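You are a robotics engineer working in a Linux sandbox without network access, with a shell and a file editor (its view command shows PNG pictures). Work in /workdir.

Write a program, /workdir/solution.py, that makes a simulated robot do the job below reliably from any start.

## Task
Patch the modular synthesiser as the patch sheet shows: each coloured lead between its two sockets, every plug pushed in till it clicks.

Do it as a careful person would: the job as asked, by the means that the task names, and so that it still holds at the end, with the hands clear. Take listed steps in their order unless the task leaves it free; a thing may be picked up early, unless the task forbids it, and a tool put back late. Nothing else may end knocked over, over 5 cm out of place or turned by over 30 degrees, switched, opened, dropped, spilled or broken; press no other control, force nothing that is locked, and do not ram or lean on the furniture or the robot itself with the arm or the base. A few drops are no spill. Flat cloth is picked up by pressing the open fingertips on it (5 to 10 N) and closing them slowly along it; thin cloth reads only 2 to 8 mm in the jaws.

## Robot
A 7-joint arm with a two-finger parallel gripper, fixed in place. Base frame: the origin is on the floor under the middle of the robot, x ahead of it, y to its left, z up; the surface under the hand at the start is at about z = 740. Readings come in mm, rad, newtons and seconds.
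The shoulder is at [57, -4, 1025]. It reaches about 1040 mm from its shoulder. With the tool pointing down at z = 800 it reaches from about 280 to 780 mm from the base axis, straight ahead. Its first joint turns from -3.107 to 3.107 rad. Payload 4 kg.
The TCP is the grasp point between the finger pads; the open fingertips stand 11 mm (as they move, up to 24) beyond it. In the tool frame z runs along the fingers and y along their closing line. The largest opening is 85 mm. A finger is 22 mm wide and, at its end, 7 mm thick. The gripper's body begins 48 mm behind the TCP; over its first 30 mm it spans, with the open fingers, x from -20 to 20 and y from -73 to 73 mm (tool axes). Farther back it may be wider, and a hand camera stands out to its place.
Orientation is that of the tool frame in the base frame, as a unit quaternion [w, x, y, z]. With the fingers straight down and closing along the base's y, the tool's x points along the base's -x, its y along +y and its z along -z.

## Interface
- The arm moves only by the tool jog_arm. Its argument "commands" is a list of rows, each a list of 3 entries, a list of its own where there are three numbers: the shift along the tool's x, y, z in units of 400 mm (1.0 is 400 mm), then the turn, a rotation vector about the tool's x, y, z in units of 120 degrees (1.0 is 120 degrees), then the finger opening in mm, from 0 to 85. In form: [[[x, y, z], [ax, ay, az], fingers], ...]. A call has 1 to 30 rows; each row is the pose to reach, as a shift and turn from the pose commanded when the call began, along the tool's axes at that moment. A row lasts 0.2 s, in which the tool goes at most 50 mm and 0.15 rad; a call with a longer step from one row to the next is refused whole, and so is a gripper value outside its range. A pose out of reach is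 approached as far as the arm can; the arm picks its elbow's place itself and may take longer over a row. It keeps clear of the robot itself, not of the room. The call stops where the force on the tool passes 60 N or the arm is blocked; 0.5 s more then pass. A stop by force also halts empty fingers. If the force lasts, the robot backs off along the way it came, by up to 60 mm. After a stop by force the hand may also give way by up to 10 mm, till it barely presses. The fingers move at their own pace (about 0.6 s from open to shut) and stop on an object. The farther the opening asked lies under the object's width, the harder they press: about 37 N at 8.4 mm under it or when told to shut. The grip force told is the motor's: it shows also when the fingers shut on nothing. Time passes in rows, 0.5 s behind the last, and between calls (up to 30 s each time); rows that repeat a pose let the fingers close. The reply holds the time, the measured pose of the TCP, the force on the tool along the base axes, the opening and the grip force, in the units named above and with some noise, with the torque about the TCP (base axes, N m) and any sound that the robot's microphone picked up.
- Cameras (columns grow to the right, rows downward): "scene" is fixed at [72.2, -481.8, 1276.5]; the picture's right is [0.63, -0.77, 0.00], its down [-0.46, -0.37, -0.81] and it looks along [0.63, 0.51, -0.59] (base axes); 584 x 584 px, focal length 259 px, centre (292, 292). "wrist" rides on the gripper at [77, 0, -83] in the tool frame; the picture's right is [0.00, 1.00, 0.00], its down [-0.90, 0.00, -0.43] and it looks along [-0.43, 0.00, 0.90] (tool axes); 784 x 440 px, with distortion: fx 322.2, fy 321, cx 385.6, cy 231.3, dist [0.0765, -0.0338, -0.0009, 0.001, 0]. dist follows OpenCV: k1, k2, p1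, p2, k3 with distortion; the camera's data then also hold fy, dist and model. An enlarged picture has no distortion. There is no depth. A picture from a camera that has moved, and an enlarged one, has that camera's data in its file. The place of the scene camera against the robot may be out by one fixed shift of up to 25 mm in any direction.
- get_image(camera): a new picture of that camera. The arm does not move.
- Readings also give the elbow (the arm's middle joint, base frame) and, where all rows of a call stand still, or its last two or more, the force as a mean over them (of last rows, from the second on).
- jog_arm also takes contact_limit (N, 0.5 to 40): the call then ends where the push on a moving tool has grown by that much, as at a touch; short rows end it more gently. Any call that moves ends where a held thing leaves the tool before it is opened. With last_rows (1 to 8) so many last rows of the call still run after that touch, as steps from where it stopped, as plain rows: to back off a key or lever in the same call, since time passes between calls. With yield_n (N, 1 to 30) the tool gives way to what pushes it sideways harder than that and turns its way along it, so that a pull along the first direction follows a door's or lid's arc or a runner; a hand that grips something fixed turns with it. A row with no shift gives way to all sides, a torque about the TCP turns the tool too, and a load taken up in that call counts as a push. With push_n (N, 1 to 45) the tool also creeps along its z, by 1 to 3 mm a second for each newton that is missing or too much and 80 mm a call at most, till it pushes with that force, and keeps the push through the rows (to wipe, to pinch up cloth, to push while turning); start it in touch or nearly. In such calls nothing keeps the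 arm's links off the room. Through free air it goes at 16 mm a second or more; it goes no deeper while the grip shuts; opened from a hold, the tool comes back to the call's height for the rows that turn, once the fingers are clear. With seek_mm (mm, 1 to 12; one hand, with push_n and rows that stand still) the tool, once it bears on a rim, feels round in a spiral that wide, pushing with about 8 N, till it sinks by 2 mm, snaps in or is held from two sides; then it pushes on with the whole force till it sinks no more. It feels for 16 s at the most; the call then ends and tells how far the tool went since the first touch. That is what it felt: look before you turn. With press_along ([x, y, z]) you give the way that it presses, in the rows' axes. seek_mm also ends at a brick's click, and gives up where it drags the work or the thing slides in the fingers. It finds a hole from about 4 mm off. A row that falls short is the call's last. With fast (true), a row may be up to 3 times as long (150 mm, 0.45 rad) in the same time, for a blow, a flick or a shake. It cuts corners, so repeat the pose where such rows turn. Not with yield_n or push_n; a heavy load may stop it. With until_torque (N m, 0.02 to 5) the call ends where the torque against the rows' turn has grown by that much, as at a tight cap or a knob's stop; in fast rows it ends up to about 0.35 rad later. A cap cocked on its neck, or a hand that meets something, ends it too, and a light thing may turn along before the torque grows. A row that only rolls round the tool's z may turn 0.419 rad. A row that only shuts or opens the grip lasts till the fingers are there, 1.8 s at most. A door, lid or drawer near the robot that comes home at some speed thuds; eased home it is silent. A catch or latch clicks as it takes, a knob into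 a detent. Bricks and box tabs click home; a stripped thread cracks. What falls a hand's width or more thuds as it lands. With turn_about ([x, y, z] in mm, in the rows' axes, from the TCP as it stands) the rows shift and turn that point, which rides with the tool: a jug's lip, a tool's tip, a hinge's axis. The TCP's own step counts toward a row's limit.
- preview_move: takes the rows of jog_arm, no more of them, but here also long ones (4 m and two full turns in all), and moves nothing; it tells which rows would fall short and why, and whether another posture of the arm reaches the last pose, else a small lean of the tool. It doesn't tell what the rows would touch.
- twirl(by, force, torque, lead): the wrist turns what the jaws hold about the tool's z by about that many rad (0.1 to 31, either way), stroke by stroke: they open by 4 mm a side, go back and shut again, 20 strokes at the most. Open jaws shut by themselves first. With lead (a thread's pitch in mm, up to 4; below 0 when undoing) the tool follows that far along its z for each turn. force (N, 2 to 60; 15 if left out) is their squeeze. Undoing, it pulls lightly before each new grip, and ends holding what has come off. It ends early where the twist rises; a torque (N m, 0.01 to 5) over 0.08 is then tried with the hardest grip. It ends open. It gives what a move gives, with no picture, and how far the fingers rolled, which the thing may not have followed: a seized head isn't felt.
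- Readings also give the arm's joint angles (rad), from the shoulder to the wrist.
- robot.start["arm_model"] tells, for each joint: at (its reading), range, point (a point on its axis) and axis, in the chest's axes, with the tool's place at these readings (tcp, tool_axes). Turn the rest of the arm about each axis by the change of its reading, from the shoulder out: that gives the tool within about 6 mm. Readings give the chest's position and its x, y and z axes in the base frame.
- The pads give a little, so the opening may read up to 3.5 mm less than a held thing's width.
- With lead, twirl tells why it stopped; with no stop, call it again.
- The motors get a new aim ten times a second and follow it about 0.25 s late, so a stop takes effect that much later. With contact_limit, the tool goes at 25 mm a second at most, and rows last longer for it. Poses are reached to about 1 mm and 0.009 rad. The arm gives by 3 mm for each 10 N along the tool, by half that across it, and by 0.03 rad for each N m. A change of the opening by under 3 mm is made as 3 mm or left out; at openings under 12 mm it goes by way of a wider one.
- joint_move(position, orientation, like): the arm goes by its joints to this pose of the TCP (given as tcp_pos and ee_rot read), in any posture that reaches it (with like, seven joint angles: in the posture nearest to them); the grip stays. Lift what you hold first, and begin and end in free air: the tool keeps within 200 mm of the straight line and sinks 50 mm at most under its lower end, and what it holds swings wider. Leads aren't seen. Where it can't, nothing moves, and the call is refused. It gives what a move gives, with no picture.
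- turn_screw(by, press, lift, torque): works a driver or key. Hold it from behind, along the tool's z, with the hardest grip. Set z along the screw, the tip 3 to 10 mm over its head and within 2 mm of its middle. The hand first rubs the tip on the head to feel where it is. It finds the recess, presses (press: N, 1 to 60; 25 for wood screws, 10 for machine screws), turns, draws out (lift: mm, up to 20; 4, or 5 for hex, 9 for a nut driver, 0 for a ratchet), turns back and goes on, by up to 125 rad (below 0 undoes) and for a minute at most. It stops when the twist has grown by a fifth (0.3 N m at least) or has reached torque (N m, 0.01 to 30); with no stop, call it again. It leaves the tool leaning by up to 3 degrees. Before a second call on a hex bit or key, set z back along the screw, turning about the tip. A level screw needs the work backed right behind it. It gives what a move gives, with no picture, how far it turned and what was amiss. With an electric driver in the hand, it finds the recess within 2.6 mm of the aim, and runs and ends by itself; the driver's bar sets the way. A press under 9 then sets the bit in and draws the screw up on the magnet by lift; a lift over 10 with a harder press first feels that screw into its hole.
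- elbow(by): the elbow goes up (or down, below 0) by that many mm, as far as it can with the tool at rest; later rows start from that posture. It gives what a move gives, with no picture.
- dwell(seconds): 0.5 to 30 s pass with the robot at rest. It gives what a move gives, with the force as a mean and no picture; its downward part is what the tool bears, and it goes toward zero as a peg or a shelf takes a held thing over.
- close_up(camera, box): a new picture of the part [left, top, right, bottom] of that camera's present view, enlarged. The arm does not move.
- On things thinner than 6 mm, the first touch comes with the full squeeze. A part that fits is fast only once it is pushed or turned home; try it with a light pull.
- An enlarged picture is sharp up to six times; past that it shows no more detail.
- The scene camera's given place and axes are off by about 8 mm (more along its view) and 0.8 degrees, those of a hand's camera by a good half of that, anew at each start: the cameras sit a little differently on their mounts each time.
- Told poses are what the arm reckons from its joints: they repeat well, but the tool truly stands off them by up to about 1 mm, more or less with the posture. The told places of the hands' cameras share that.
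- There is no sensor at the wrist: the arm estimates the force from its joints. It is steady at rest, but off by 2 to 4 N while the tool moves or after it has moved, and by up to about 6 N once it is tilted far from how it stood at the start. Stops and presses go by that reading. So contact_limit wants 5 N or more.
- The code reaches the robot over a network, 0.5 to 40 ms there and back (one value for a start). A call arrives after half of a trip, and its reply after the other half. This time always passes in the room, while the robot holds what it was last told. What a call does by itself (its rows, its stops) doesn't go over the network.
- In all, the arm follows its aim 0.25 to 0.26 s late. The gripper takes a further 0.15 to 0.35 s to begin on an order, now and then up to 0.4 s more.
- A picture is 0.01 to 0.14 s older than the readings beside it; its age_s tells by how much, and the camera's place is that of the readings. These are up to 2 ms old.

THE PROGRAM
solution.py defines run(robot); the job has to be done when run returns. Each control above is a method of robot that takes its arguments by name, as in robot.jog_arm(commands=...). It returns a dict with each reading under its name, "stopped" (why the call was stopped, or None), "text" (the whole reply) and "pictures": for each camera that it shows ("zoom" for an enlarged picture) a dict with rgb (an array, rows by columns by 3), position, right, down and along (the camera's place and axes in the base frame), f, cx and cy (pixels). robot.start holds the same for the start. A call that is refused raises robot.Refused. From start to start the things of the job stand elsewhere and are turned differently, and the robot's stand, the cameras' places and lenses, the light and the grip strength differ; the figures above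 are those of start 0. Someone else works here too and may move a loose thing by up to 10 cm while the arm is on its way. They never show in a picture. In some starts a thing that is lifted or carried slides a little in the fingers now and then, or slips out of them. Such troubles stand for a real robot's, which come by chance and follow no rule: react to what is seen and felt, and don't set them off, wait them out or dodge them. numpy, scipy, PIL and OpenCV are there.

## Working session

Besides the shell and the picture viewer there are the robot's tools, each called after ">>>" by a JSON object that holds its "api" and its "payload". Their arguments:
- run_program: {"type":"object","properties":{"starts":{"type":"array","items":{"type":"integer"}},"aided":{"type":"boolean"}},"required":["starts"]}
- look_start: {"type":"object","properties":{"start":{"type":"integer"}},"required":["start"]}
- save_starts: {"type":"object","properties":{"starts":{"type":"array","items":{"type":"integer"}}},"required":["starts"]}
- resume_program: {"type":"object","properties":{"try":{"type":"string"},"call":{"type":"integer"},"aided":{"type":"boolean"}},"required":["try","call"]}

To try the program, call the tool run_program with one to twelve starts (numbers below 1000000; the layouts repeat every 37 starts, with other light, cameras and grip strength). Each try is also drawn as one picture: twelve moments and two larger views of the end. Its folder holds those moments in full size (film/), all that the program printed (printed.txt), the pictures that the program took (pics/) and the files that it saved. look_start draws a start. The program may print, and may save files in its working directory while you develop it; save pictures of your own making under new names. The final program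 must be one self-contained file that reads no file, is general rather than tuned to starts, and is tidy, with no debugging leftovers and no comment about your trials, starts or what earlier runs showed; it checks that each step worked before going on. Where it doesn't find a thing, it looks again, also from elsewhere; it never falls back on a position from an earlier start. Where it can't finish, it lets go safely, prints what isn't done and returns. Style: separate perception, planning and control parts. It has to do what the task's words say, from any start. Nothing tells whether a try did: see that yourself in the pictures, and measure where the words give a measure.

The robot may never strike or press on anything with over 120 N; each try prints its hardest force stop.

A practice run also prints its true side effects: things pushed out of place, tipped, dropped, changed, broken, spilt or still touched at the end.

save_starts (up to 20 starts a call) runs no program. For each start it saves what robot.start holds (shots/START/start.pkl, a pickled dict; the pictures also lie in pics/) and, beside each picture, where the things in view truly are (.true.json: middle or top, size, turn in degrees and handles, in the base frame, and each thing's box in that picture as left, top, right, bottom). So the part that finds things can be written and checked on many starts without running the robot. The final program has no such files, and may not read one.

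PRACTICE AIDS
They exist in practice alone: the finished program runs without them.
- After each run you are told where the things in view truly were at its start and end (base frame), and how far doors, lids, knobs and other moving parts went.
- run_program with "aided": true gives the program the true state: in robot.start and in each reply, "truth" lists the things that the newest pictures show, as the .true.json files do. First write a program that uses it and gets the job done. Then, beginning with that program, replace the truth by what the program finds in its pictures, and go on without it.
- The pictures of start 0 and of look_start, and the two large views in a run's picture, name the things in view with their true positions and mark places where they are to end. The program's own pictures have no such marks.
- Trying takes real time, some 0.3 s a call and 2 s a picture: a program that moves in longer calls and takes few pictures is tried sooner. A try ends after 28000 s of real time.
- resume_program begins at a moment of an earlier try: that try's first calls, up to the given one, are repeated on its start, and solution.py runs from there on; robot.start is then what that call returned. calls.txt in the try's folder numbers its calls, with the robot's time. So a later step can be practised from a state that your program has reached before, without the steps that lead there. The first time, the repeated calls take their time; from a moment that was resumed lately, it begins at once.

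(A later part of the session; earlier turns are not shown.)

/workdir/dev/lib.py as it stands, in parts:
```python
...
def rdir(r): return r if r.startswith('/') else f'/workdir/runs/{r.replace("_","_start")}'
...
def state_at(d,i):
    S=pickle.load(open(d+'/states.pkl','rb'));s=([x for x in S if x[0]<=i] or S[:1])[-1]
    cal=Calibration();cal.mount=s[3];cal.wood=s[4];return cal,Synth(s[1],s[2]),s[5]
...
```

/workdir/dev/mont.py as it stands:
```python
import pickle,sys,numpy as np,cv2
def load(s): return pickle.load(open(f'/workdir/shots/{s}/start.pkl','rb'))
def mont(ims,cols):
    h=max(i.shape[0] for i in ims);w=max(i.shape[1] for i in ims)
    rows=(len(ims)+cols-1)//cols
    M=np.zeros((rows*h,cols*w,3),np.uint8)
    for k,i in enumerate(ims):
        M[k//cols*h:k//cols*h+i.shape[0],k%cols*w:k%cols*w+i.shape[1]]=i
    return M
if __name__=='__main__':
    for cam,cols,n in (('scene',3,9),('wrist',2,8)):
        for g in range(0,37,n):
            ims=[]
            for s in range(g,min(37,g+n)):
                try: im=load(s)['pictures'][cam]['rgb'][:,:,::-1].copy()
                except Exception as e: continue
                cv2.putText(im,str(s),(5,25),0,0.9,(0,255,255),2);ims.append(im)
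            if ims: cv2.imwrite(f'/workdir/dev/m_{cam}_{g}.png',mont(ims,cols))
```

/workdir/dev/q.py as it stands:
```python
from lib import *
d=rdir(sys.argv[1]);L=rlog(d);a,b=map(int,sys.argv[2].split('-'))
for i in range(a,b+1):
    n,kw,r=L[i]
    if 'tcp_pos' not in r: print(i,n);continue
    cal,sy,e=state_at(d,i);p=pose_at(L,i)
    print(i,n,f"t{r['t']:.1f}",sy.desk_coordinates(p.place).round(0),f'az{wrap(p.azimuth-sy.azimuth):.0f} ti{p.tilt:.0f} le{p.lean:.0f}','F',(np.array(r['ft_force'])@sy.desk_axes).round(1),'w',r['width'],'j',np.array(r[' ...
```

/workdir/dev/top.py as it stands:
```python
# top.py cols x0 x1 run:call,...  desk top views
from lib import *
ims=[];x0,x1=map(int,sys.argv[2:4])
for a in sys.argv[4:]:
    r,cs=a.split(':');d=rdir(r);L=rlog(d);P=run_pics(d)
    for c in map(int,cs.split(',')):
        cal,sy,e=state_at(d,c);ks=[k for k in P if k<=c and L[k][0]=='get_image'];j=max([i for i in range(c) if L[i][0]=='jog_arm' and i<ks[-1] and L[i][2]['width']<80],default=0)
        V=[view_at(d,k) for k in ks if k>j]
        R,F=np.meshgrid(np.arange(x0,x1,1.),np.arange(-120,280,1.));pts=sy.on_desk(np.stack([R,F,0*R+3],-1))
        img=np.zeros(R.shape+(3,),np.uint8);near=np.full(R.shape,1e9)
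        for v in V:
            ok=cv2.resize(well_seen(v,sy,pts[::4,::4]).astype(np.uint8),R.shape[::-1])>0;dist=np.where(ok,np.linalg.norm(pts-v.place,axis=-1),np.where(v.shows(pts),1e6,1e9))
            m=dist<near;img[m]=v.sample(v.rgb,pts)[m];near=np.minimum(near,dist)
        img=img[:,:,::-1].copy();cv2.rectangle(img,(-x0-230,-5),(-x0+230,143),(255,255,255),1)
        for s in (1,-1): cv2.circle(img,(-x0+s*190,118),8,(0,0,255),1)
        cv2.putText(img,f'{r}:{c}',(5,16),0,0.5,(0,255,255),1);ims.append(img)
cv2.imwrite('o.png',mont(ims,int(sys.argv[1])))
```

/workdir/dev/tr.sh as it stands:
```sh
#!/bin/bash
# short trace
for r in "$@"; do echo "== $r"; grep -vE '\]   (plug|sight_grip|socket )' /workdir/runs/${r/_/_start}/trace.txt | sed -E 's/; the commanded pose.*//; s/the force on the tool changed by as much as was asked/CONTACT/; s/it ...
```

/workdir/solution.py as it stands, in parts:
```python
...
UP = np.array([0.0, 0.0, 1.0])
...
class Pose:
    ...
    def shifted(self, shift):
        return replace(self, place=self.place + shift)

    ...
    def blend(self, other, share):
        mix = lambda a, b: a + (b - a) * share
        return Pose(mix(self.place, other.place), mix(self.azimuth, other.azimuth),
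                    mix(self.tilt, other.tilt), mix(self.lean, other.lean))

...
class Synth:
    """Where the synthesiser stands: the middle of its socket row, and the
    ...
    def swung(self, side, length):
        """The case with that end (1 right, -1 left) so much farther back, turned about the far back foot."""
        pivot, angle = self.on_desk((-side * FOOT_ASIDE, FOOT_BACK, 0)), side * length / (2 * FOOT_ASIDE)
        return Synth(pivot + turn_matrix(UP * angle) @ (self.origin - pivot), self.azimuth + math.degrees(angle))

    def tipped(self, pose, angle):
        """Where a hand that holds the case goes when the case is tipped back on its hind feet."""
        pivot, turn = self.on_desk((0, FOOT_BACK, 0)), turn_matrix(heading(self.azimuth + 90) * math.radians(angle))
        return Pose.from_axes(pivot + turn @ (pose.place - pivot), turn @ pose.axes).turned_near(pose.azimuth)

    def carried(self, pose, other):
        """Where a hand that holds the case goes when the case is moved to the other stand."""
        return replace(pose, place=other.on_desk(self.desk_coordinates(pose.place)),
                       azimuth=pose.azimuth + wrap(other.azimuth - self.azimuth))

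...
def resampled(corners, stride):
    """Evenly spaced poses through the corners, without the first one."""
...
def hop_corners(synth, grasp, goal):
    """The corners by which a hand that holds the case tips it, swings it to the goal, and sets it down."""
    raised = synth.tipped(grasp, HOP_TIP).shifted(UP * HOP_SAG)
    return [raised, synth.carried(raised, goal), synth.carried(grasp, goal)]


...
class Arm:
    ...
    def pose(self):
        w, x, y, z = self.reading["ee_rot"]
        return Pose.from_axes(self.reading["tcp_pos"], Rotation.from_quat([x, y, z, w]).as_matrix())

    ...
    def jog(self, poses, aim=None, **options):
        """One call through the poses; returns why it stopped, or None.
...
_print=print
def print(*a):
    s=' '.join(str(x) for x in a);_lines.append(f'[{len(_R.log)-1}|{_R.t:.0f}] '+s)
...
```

View /workdir/dev/o.png

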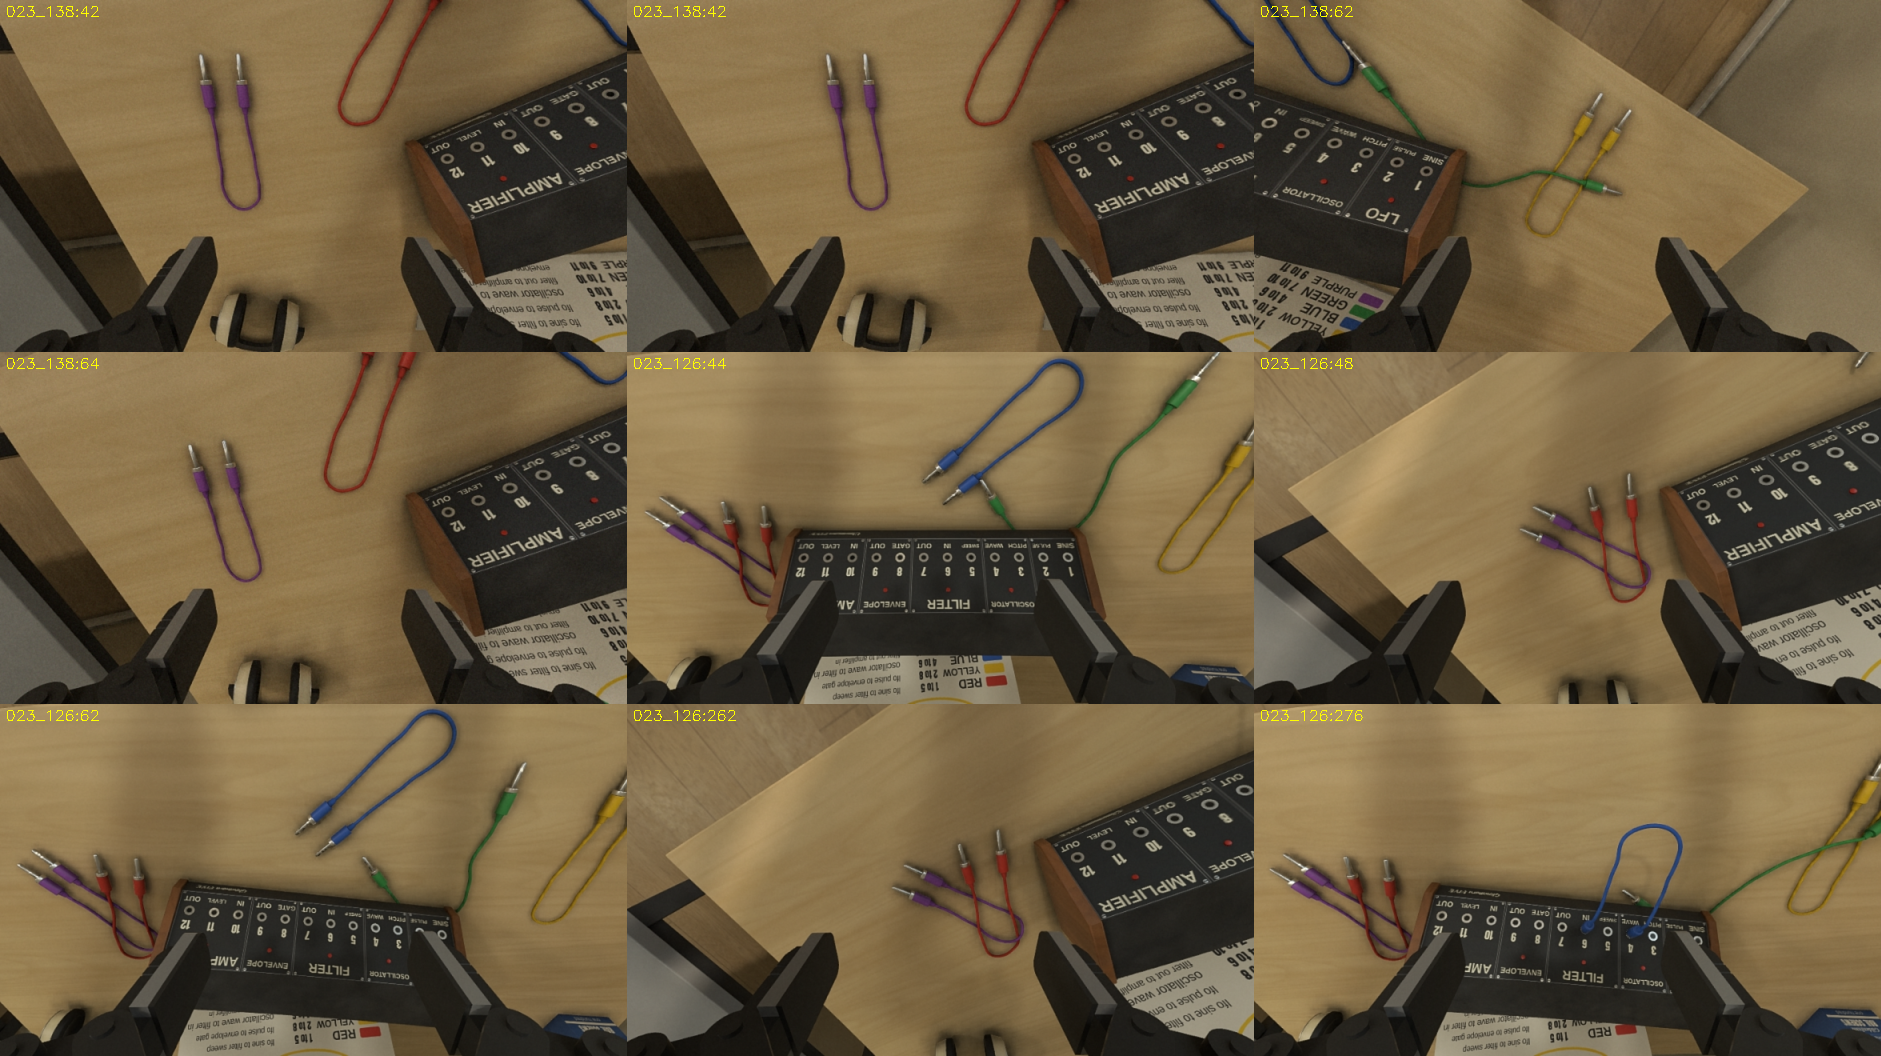

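```bash
cd /workdir/dev; cat x_lift.py; ls *.py | tr '\n' ' '; sed -n 50,58p ../runs/023_start126/calls.txt | cut -c1-150; python3 q.py 023_126 51-56 | cut -c1-200; grep -n "def state_at" -A12 lib.py
```

```text
def _truth(arm):
    r=arm.call('get_image',camera='scene');T=r['truth'];T=T['things'] if isinstance(T,dict) else T
    t=next(t for t in T if t['name'].startswith('mod'));return t['centre'],t.get('yaw'),t.get('tilt')
def _work(s):
    lo,arm,K=s.lookout,s.arm,s.arm.kinematics
    lo.search_synth(s.start_view);lo.calibrate()
    side=-1 if np.linalg.norm(lo.synth.on_desk((-223,0,0))[:2])>600 else 1
    for where,tilt,inward,up in (('top',0,15,22),('top',35,0,22),('top',35,15,22),('low',55,0,22),('low',55,15,22),('high',55,15,22)):
        lo.look_at_panel();sy=lo.synth
        x=side*223
        if where=='top': spot,normal,slant=sy.on_desk((x,-66,128)),UP,tilt
        else: spot,normal,slant=sy.on_panel((x,-15 if where=='low' else 68,0)),-sy.inward,tilt-55
        way=None
        for w in (1,-1):
            pose=Pose(np.zeros(3),sy.azimuth+90*(1-w),tilt*w)
            g=pose.shifted(spot+normal*11*abs(math.sin(math.radians(slant)))-pose.to_base((0,0,FINGER_TIP)))
            way=approach_from_above(K,sy.desk_z,[g.shifted(normal*25),g,g.shifted(UP*25)])
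            if way: break
        if not way: print('no way',where,tilt);continue
        try:
            lo.travel(*way);arm.set_opening(24);arm.follow([g.shifted(normal*30)]);arm.follow([g.shifted(normal*10)])
            arm.nudge_to(arm.pose.shifted(-normal*18),2.0,contact_limit=6);arm.set_opening(0)
            p0=arm.pose;print('==',where,tilt,w,inward,'depth',((p0.place-g.place)@normal).round(1),'w',arm.width,arm.reading['finger_force'],_truth(arm),'r',np.linalg.norm((p0.place-K.shoulder)[:2]).round())
            def rep(n): print('  ',n,((arm.pose.place-p0.place)@sy.desk_axes).round(1),'F',(np.array(arm.reading['ft_force'])@sy.desk_axes).round(1),'w',arm.width,_truth(arm))
            arm.jog([p0.shifted(sy.desk_axes@(-side*inward*k,0,up*u)) for k,u in ((.4,.2),(.7,.5),(.9,.8),(1,1),(1,1))]);rep('lift')
            arm.call('get_image',camera='wrist')
            arm.reading=arm.call('dwell',seconds=1.5);rep('hold')
            here=arm.pose;arm.jog([here.shifted(-UP*up*u) for u in (.3,.6,.8,.9,.9)]);rep('down')
            arm.set_opening(24);arm.follow([arm.pose.shifted(normal*35)],stride=15)
        except Setback as e:
            print('setback',e);s.hand.get_clear()
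    raise GiveUp('x')
Job.work=_work
base.py built.py dbg.py e1.py e2.py ed.py ev.py ex1.py ex2.py ex3.py ex4.py exlib.py exp.py exp_feet.py exp_lift.py geo.py hops.py kin.py lay.py lib.py logwrap.py mont.py off.py offplan.py q.py rp.py sh.py show.py stops.py t.py t1.py t2.py top.py tq.py why.py x_bend.py x_flip.py x_hop.py x_lift.py 50 134.9 s jog_arm
51 138.0 s jog_arm
52 140.3 s jog_arm
53 141.7 s jog_arm
54 143.4 s jog_arm
55 146.5 s jog_arm
56 148.7 s jog_arm
57 150.2 s jog_arm
58 151.2 s jog_arm
51 jog_arm t138.0 [-223.   36.   64.] az0 ti55 le0 F [2.1 0.  2.6] w 24.0 j [ 1.57  0.88 -0.16  2.16 -1.01 -1.   -2.95] {} 9 
52 jog_arm t140.3 [-224.   27.   58.] az0 ti55 le-0 F [ 1.8 -0.6  3.6] w 24.0 j [ 1.56  0.91 -0.15  2.14 -0.99 -1.   -2.96] {'contact_limit': 6} 10 stopped in row 9: the force on the tool changed by a
53 jog_arm t141.7 [-223.   27.   57.] az-0 ti55 le-0 F [2.2 1.9 4.2] w 14.1 j [ 1.56  0.91 -0.15  2.14 -1.   -1.   -2.96] {} 2 
54 jog_arm t143.4 [-223.   22.   68.] az-0 ti47 le-0 F [ -2.9   3.6 -14.2] w 14.1 j [ 1.49  0.79 -0.15  2.08 -1.12 -0.75 -2.73] {} 6 
55 jog_arm t146.5 [-241.  -33.   63.] az-8 ti55 le-0 F [ 0.1 -0.1  2.8] w 14.1 j [ 1.58  0.93 -0.08  1.87 -1.26 -0.87 -2.71] {} 13 
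56 jog_arm t148.7 [-241.  -32.   63.] az-8 ti55 le-0 F [ 1.  -0.7  4.3] w 24.0 j [ 1.58  0.93 -0.08  1.87 -1.26 -0.87 -2.7 ] {} 2 
35:def state_at(d,i):
36-    S=pickle.load(open(d+'/states.pkl','rb'));s=([x for x in S if x[0]<=i] or S[:1])[-1]
37-    cal=Calibration();cal.mount=s[3];cal.wood=s[4];return cal,Synth(s[1],s[2]),s[5]
38-def view_at(d,i): return View(pic(run_pics(d)[i]),state_at(d,i)[0])
39-def truth_at(L,i):
40-    T=L[i][2].get('truth',[]);return T['things'] if isinstance(T,dict) else T
```

```bash
cd /workdir/dev; python3 - <<'E'
from lib import *
cal,sy,e=state_at(rdir('023_126'),53);print(sy)
open('x_see.py','w').write(f'''
def run(robot):
    np.set_printoptions(suppress=True,precision=1)
    arm=object.__new__(Arm);arm.robot=robot;arm.reading=robot.start;arm.opening=0.0;arm.clicks=0
    sy=Synth(np.array({sy.origin.tolist()}),{float(sy.azimuth)})
    start=arm.pose;back=sy.swung(-1,55)
    raised,far,down=hop_corners(sy,start,back)
    def pic(n):
        r=robot.get_image(camera='wrist');_print(n,((arm.pose.place-start.place)@sy.desk_axes),np.array(arm.reading['ft_force'])@sy.desk_axes)
    pic('start');aim=start
    for n,p in (('up',raised),('1/3',raised.blend(far,.33)),('2/3',raised.blend(far,.66)),('far',far),('down',down)):
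        arm.jog(resampled([aim,p],6.0),aim=aim);aim=p;pic(n)
''')
E
(cat src/*.py; echo "_print=print"; cat x_see.py) > ../solution.py
```

```text
Synth(origin=array([381.08, 390.46, 797.55]), azimuth=np.float64(43.4364567936165))
```

>>> {"api": "resume_program", "payload": {"try": "023_start126", "call": 53, "aided": true}}

```text
start 126: the program ran to its end; ended at 149 s after 11 calls; force stops 0; side effects: synth case is still touched; picture: runs/024_start126/film.png
truly, at the start (base frame, mm): red synthesiser lead middle [664.0, 218.0, 746.0]; red synthesiser plug middle [548.0, 177.0, 747.0], turned -60.0 degrees; red synthesiser plug middle [581.0, 134.0, 747.0], turned -55.0 degrees; yellow synthesiser lead middle [84.0, 689.0, 743.0]; blue synthesiser lead middle [170.0, 346.0, 743.0]; blue synthesiser plug middle [285.0, 312.0, 747.0], turned 84.0 degrees; blue synthesiser plug middle [290.0, 357.0, 747.0], turned 84.0 degrees; green synthesiser lead middle [218.0, 524.0, 743.0]; purple synthesiser lead middle [657.0, 191.0, 744.0]; purple synthesiser plug middle [612.0, 80.0, 747.0], turned -12.0 degrees; purple synthesiser plug middle [651.0, 72.0, 747.0], turned -10.0 degrees; modular synthesiser middle [427.0, 433.0, 804.0], turned -47.0 degrees
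truly, at the end (base frame, mm): red synthesiser lead middle [664.0, 218.0, 746.0]; red synthesiser plug middle [548.0, 177.0, 748.0], turned -60.0 degrees; red synthesiser plug middle [581.0, 134.0, 747.0], turned -55.0 degrees; blue synthesiser lead middle [170.0, 346.0, 743.0]; blue synthesiser plug middle [285.0, 312.0, 747.0], turned 84.0 degrees; blue synthesiser plug middle [290.0, 357.0, 747.0], turned 85.0 degrees; green synthesiser lead middle [208.0, 533.0, 743.0]; purple synthesiser lead middle [657.0, 191.0, 744.0]; purple synthesiser plug middle [612.0, 80.0, 747.0], turned -12.0 degrees; purple synthesiser plug middle [651.0, 72.0, 747.0], turned -10.0 degrees; modular synthesiser middle [441.0, 459.0, 804.0], turned -55.0 degrees; patch sheet middle [660.0, 586.0, 873.0], turned -37.0 degrees
start [0. 0. 0.] [2.2 1.9 4.2]
up [-0.1 -5.2 11.8] [ -2.5   2.5 -13.5]
1/3 [ -7.1 -24.5  12.3] [ -3.5   3.6 -13. ]
2/3 [-13.2 -44.5  11.7] [ -3.7   3.6 -14.2]
far [-18.7 -65.5  10.7] [ -4.3   1.5 -14.6]
down [-19.5 -62.4   4.8] [-1.   0.9  8.7]
```

```bash
cd /workdir/dev; ls ../runs/024_start126/pics | head -30; rm -f o.png; python3 - <<'E'
from lib import *
F=sorted(glob.glob('../runs/024_start126/pics/*wrist.png'))[-6:]
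ims=[]
for f in F:
    im=cv2.imread(f)[0:300,150:700];im=np.clip((im/255.)**0.6*255,0,255).astype(np.uint8);ims.append(cv2.resize(im[::-1,::-1],None,fx=1.15,fy=1.15))
cv2.imwrite('o.png',mont(ims,3))
E
```

```text
071_wrist.json
071_wrist.png
073_wrist.json
073_wrist.png
075_wrist.json
075_wrist.png
077_wrist.json
077_wrist.png
079_wrist.json
079_wrist.png
082_wrist.json
082_wrist.png
```

View /workdir/dev/o.png

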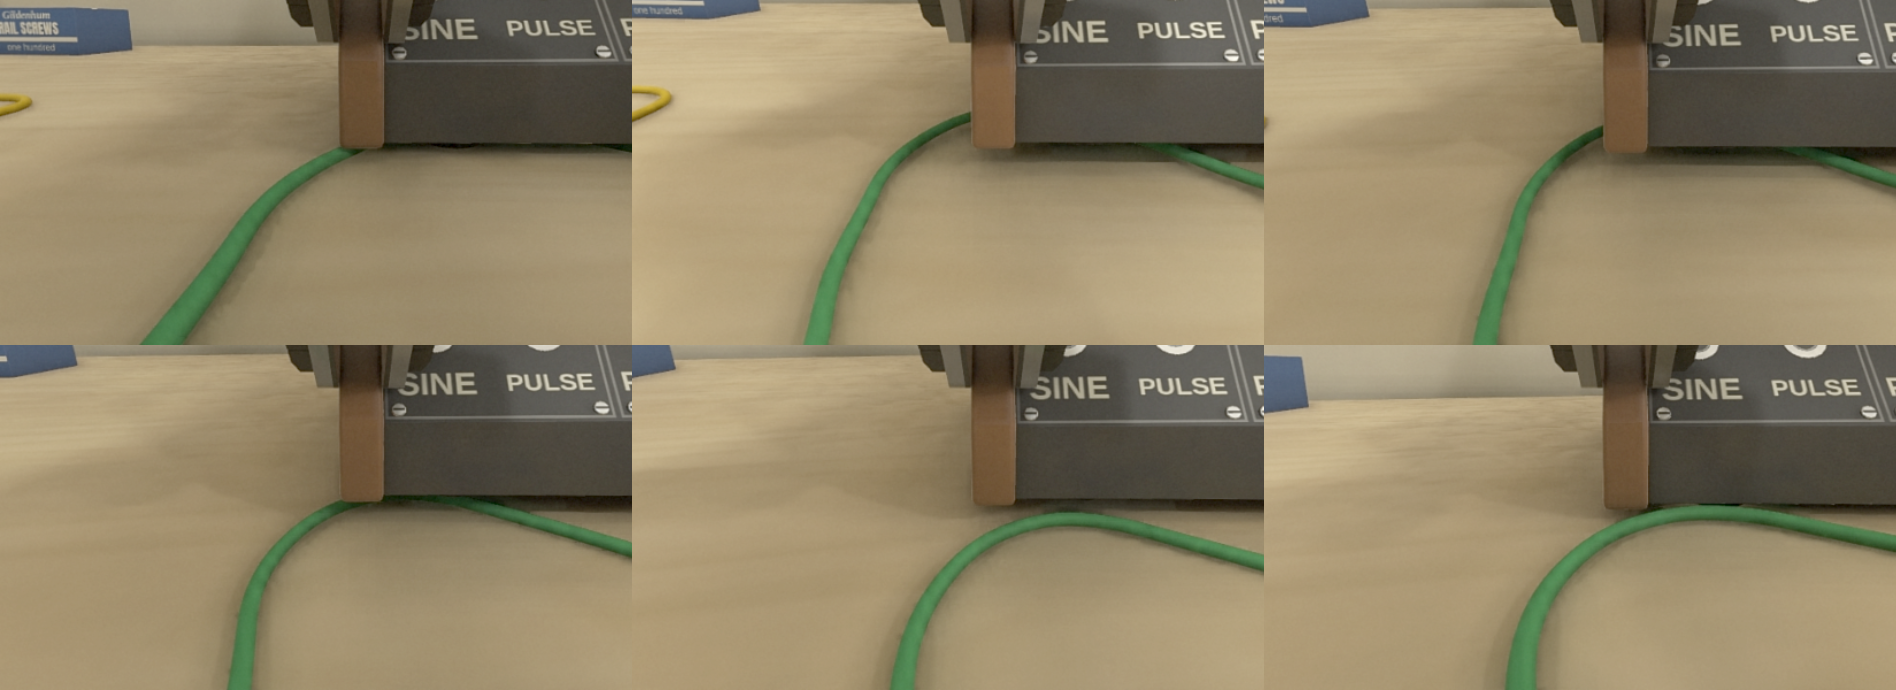

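```bash
cd /workdir/dev; rm -f o.png; python3 top.py 3 -520 60 023_126:48,66,127,156,176,202,236,262,288; python3 q.py 023_126 136-145 | cut -c1-170
```

```text
136 jog_arm t344.7 [-225.  192.   27.] az-176 ti18 le0 F [ 0.7  1.2 -0.1] w 24.3 j [ 1.31  0.93 -0.1   1.4  -0.14  1.07 -0.6 ] {'contact_limit': 7.0} 6 
137 jog_arm t346.1 [-225.  192.   27.] az-176 ti18 le0 F [0.7 1.2 0. ] w 14.7 j [ 1.31  0.93 -0.1   1.4  -0.14  1.07 -0.6 ] {} 2 
138 jog_arm t347.8 [-225.  192.   53.] az-176 ti18 le0 F [0.6 1.3 1.1] w 14.7 j [ 1.31  0.89 -0.1   1.39 -0.14  1.12 -0.61] {'contact_limit': 14.0} 3 
139 close_up
140 jog_arm t359.6 [-177.  102.  280.] az-104 ti3 le-2 F [-1.   0.5 -1.8] w 14.7 j [ 1.13  0.61 -0.32  1.13  0.18  1.49  0.52] {'contact_limit': 14.0} 29 stopped in row 1
141 jog_arm t363.6 [-227.  192.   58.] az-176 ti18 le-0 F [-3.7  1.9  8.6] w 14.7 j [ 1.29  0.88 -0.14  1.39 -0.12  1.12 -0.64] {} 17 
142 jog_arm t364.5 [-226.  193.   54.] az-176 ti19 le0 F [-3.6  3.8 12.3] w 14.7 j [ 1.29  0.9  -0.14  1.38 -0.11  1.13 -0.63] {} 2 
143 jog_arm t365.4 [-225.  193.   54.] az-176 ti18 le-0 F [-4.2  5.8 11.7] w 14.7 j [ 1.29  0.89 -0.13  1.39 -0.11  1.11 -0.63] {'contact_limit': 14.0} 2 
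144 jog_arm t366.6 [-225.  195.   48.] az-176 ti19 le-0 F [0.4 1.7 0.3] w 14.4 j [ 1.29  0.9  -0.14  1.39 -0.11  1.11 -0.63] {'contact_limit': 7.0} 6 stopped in row 1: th
145 jog_arm t367.8 [-225.  194.   48.] az-176 ti19 le0 F [ 0.3  1.2 -0.2] w 23.7 j [ 1.29  0.9  -0.14  1.39 -0.11  1.11 -0.63] {} 2 
```

View /workdir/dev/o.png

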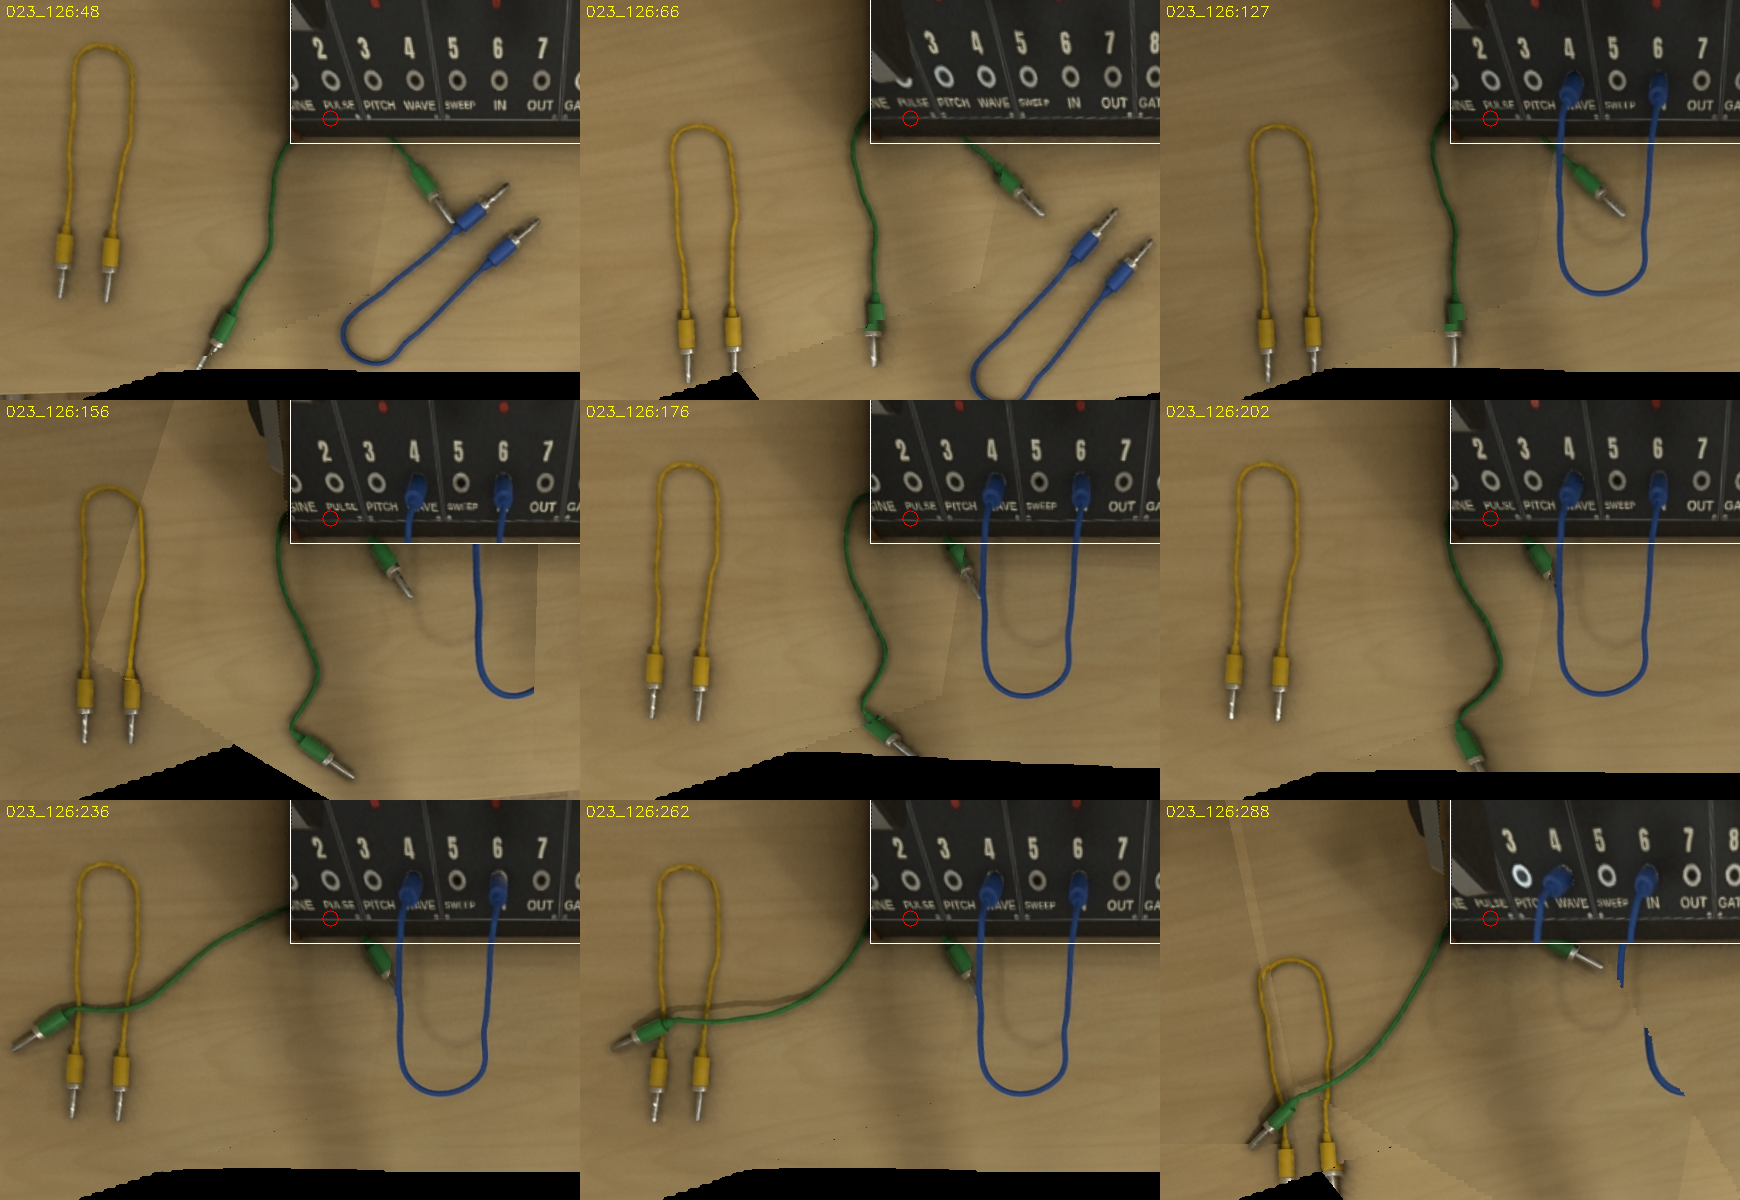

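```bash
cd /workdir/dev; cat > mksee.py <<'E'
from lib import *
r,c,side,tip=sys.argv[1],int(sys.argv[2]),int(sys.argv[3]),float(sys.argv[4])
cal,sy,e=state_at(rdir(r),c)
src=''.join(open(f).read() for f in sorted(glob.glob('src/*.py')))
open('../solution.py','w').write(src+f'''
def run(robot):
    np.set_printoptions(suppress=True,precision=1)
    arm=object.__new__(Arm);arm.robot=robot;arm.reading=robot.start;arm.opening=0.0;arm.clicks=0
    sy=Synth(np.array({sy.origin.tolist()}),{float(sy.azimuth)})
    start=arm.pose;back=sy.swung({side},55)
    half=sy.tipped(start,7).shifted(UP*4);raised=sy.tipped(start,{tip}).shifted(UP*4);far=sy.carried(raised,back);down=sy.carried(start,back)
    def pic(n):
        r=robot.get_image(camera='wrist');print(n,((arm.pose.place-start.place)@sy.desk_axes),np.array(arm.reading['ft_force'])@sy.desk_axes,arm.width,np.round(arm.joints,2).tolist())
    pic('start');aim=start
    for n,p in (('half',half),('up',raised),('1/2',raised.blend(far,.5)),('far',far),('down',down)):
        arm.jog(resampled([aim,p],6.0),aim=aim);aim=p;pic(n)
''')
E
cat > seemont.py <<'E'
from lib import *
F=sorted(glob.glob(f'../runs/{sys.argv[1]}/pics/*wrist.png'),key=lambda f:int(f.split('/')[-1].split('_')[0]))[-6:]
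ims=[]
for f in F:
    im=cv2.imread(f)[0:300,120:670];im=np.clip((im/255.)**0.6*255,0,255).astype(np.uint8);ims.append(im[::-1,::-1].copy())
cv2.imwrite('o.png',mont(ims,3))
E
python3 mksee.py 023_126 267 -1 14
```

```text
(no output)
```

>>> {"api": "resume_program", "payload": {"try": "023_start126", "call": 267, "aided": true}}

```text
start 126: the program ran to its end; ended at 693 s after 11 calls; force stops 0; side effects: synth case is still touched; picture: runs/025_start126/film.png
truly, at the start (base frame, mm): red synthesiser lead middle [664.0, 218.0, 746.0]; red synthesiser plug middle [548.0, 177.0, 747.0], turned -60.0 degrees; red synthesiser plug middle [581.0, 134.0, 747.0], turned -55.0 degrees; yellow synthesiser lead middle [84.0, 689.0, 743.0]; blue synthesiser lead middle [170.0, 346.0, 743.0]; blue synthesiser plug middle [285.0, 312.0, 747.0], turned 84.0 degrees; blue synthesiser plug middle [290.0, 357.0, 747.0], turned 84.0 degrees; green synthesiser lead middle [218.0, 524.0, 743.0]; purple synthesiser lead middle [657.0, 191.0, 744.0]; purple synthesiser plug middle [612.0, 80.0, 747.0], turned -12.0 degrees; purple synthesiser plug middle [651.0, 72.0, 747.0], turned -10.0 degrees; modular synthesiser middle [427.0, 433.0, 804.0], turned -47.0 degrees
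truly, at the end (base frame, mm): red synthesiser lead middle [664.0, 218.0, 746.0]; red synthesiser plug middle [548.0, 177.0, 748.0], turned -60.0 degrees; red synthesiser plug middle [581.0, 134.0, 747.0], turned -55.0 degrees; blue synthesiser lead middle [266.0, 412.0, 845.0]; blue synthesiser plug middle [336.0, 500.0, 809.0], turned 120.0 degrees; green synthesiser lead middle [188.0, 617.0, 747.0]; green synthesiser plug middle [318.0, 510.0, 747.0], turned 28.0 degrees; purple synthesiser lead middle [657.0, 191.0, 744.0]; purple synthesiser plug middle [612.0, 80.0, 747.0], turned -12.0 degrees; purple synthesiser plug middle [651.0, 72.0, 747.0], turned -10.0 degrees; modular synthesiser middle [443.0, 464.0, 809.0], turned -55.0 degrees; patch sheet middle [660.0, 586.0, 873.0], turned -37.0 degrees
start [0. 0. 0.] [0.3 1.9 4. ] 14.1 [1.65, 0.9, -0.01, 2.08, -1.04, -0.87, -2.96]
half [ 0.1 -3.8  9.7] [ -0.1   3.8 -17.2] 14.1 [1.6, 0.8, -0.0, 2.02, -1.19, -0.65, -2.72]
up [ -0.  -14.4  32.9] [  1.6   2.7 -15. ] 14.1 [1.55, 0.71, 0.03, 1.94, -1.52, -0.47, -2.31]
1/2 [ -9.5 -42.5  34.5] [ -1.7   6.1 -12.7] 14.1 [1.52, 0.75, 0.0, 1.81, -1.72, -0.52, -2.13]
far [-15.7 -77.6  53.7] [2.5 0.2 2.2] 0.0 [1.48, 0.78, -0.04, 1.66, -1.87, -0.62, -1.98]
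down [-21.7 -59.8  23.6] [ 2.4  6.6 22.9] 0.0 [1.73, 0.92, 0.14, 1.81, -1.38, -0.73, -2.69]
```

```bash
cd /workdir/dev; rm -f o.png; python3 seemont.py 025_start126
```

```text
(no output)
```

View /workdir/dev/o.png

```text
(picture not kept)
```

```bash
cd /workdir/dev; for r in 114 124 125 129 130; do ./tr.sh 023_$r | grep -E "==|hop|CONTACT|Setback|slide|draw\[|-> \[" | cut -c1-100 | head -24; done; rm -f o.png; python3 top.py 4 -500 -40 023_138:42,64,158,204 023_114:50,72 023_124:44,66 023_130:62,82
```

```text
== 023_114
[18|46] make green@[-242 128 7.] az164 tilt0.0 f0 l0 -> [-416 121 7.] turn-46 
[35|87]  ~ CONTACT
[52|128] hop -1
[60|163]  ~ CONTACT
[133|346] make green@[-150 202 7.] az174 tilt27.0 f0 l0 -> 7 park[268 100.] turn-174 draw[-322 456.]
[190|495] slide_case -1 
[198|530]  ~ CONTACT
[210|549] slide_case -1 
[214|560]  ~ CONTACT
[353|930] make purple@[433 141 7.] az143 tilt0.0 f0 l0 -> [411 197 7.] turn80 
[371|972]  ~ CONTACT
== 023_124
[18|71] make green@[-231 144 7.] az174 tilt0.0 f0 l0 -> [-336 200 7.] turn-30 
[31|97]  ~ CONTACT
[34|101]  ~ CONTACT
[44|139] hop -1
[52|168]  ~ CONTACT
[126|367] make green@[-52 89 7.] az-115 tilt18.0 f0 l0 -> 7 park[268 100.] turn115 draw[-329 477.] b
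[142|409]  ~ CONTACT
[145|413]  ~ CONTACT
[146|414] Setback: the fingers did not get down beside the plug
[154|434] make green@[-249 233 7.] az170 tilt18.0 f0 l0 -> 7 park[-232 100.] turn-170 draw[-149 349.
[215|631] slide_case -1 
[219|648]  ~ CONTACT
[235|691] slide_case -1 
[239|709]  ~ CONTACT
[255|760] make red@[295 49 7.] az-160 tilt18.0 f0 l0 -> 5 park[-304 100.] turn160 draw[605 -42.] ben
== 023_125
[18|54] make red@[231 110 7.] az-178 tilt0.0 f0 l0 -> [458 95 7.] turn68 
[44|112] hop 1
[48|122]  ~ CONTACT
[122|334] make red@[94 88 7.] az126 tilt18.0 f0 l0 -> 5 park[-304 84.] turn-126 draw[500 370.] bend-
[135|371]  ~ CONTACT
[138|376] Setback: CONTACT
[148|400] make yellow@[-450 7 7.] az157 tilt0.0 f0 l0 -> [-395 32 7.] turn0 
[180|487] make red@[349 139 7.] az-154 tilt18.0 f0 l0 -> 5 park[196 100.] turn154 draw[340 288.] ben
[241|675] slide_case 1 
[245|686]  ~ CONTACT
[261|726] slide_case 1 
[269|754]  ~ CONTACT
[285|794] make green@[-285 -40 7.] az148 tilt14.0 f1 l0 -> [-327 62 7.] turn0 
[353|948] Setback: the yellow plug is not held properly
[378|991] Setback: the yellow plug is not held properly
[403|1034] Setback: the yellow plug is not held properly
[428|1079] Setback: the yellow plug is not held properly
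[460|1168] make green@[-327 59 7.] az161 tilt18.0 f0 l0 -> 7 park[268 100.] turn-161 draw[-641 -107.
== 023_129
[20|77] make red@[242 103 7.] az-165 tilt0.0 f0 l0 -> [471 -33 7.] turn81 
[34|113]  ~ CONTACT
[47|149] hop 1
[51|158]  ~ CONTACT
[68|204] make red@[367 90 7.] az-109 tilt18.0 f0 l0 -> 1 park[ 52 100.] turn109 draw[277 336.] bend1
[81|232]  ~ CONTACT
[84|236] Setback: CONTACT
[98|295] slide_case 1 
[102|304]  ~ CONTACT
[114|349] make red@[386 31 7.] az-95 tilt0.0 f0 l0 -> [494 48 7.] turn-4 
[127|384]  ~ CONTACT
[140|421] hop 1
[148|449]  ~ CONTACT
[220|640] Setback: the blue plug is not held properly
[259|729] make red@[430 132 7.] az-108 tilt18.0 f0 l0 -> 5 park[196 100.] turn108 draw[296 290.] ben
[316|891] slide_case 1 
[320|901]  ~ CONTACT
[336|965] slide_case 1 
[344|992]  ~ CONTACT
== 023_130
[18|63] make green@[-152 98 7.] az-174 tilt0.0 f0 l0 -> [-28 186 7.] turn35 
[42|128] make green@[-216 104 7.] az169 tilt0.0 f0 l0 -> [-274 187 7.] turn-13 
[66|199] hop -1
[70|221]  ~ CONTACT
[151|411] make green@[-208 218 7.] az-177 tilt18.0 f0 l0 -> 7 park[268 100.] turn177 draw[-140 398.]
[224|606] slide_case -1 
[232|636]  ~ CONTACT
[252|678] slide_case -1 
[256|690]  ~ CONTACT
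[268|712] make red@[306 70 7.] az-160 tilt18.0 f0 l0 -> 5 park[-304 100.] turn160 draw[530 117.] ben
```

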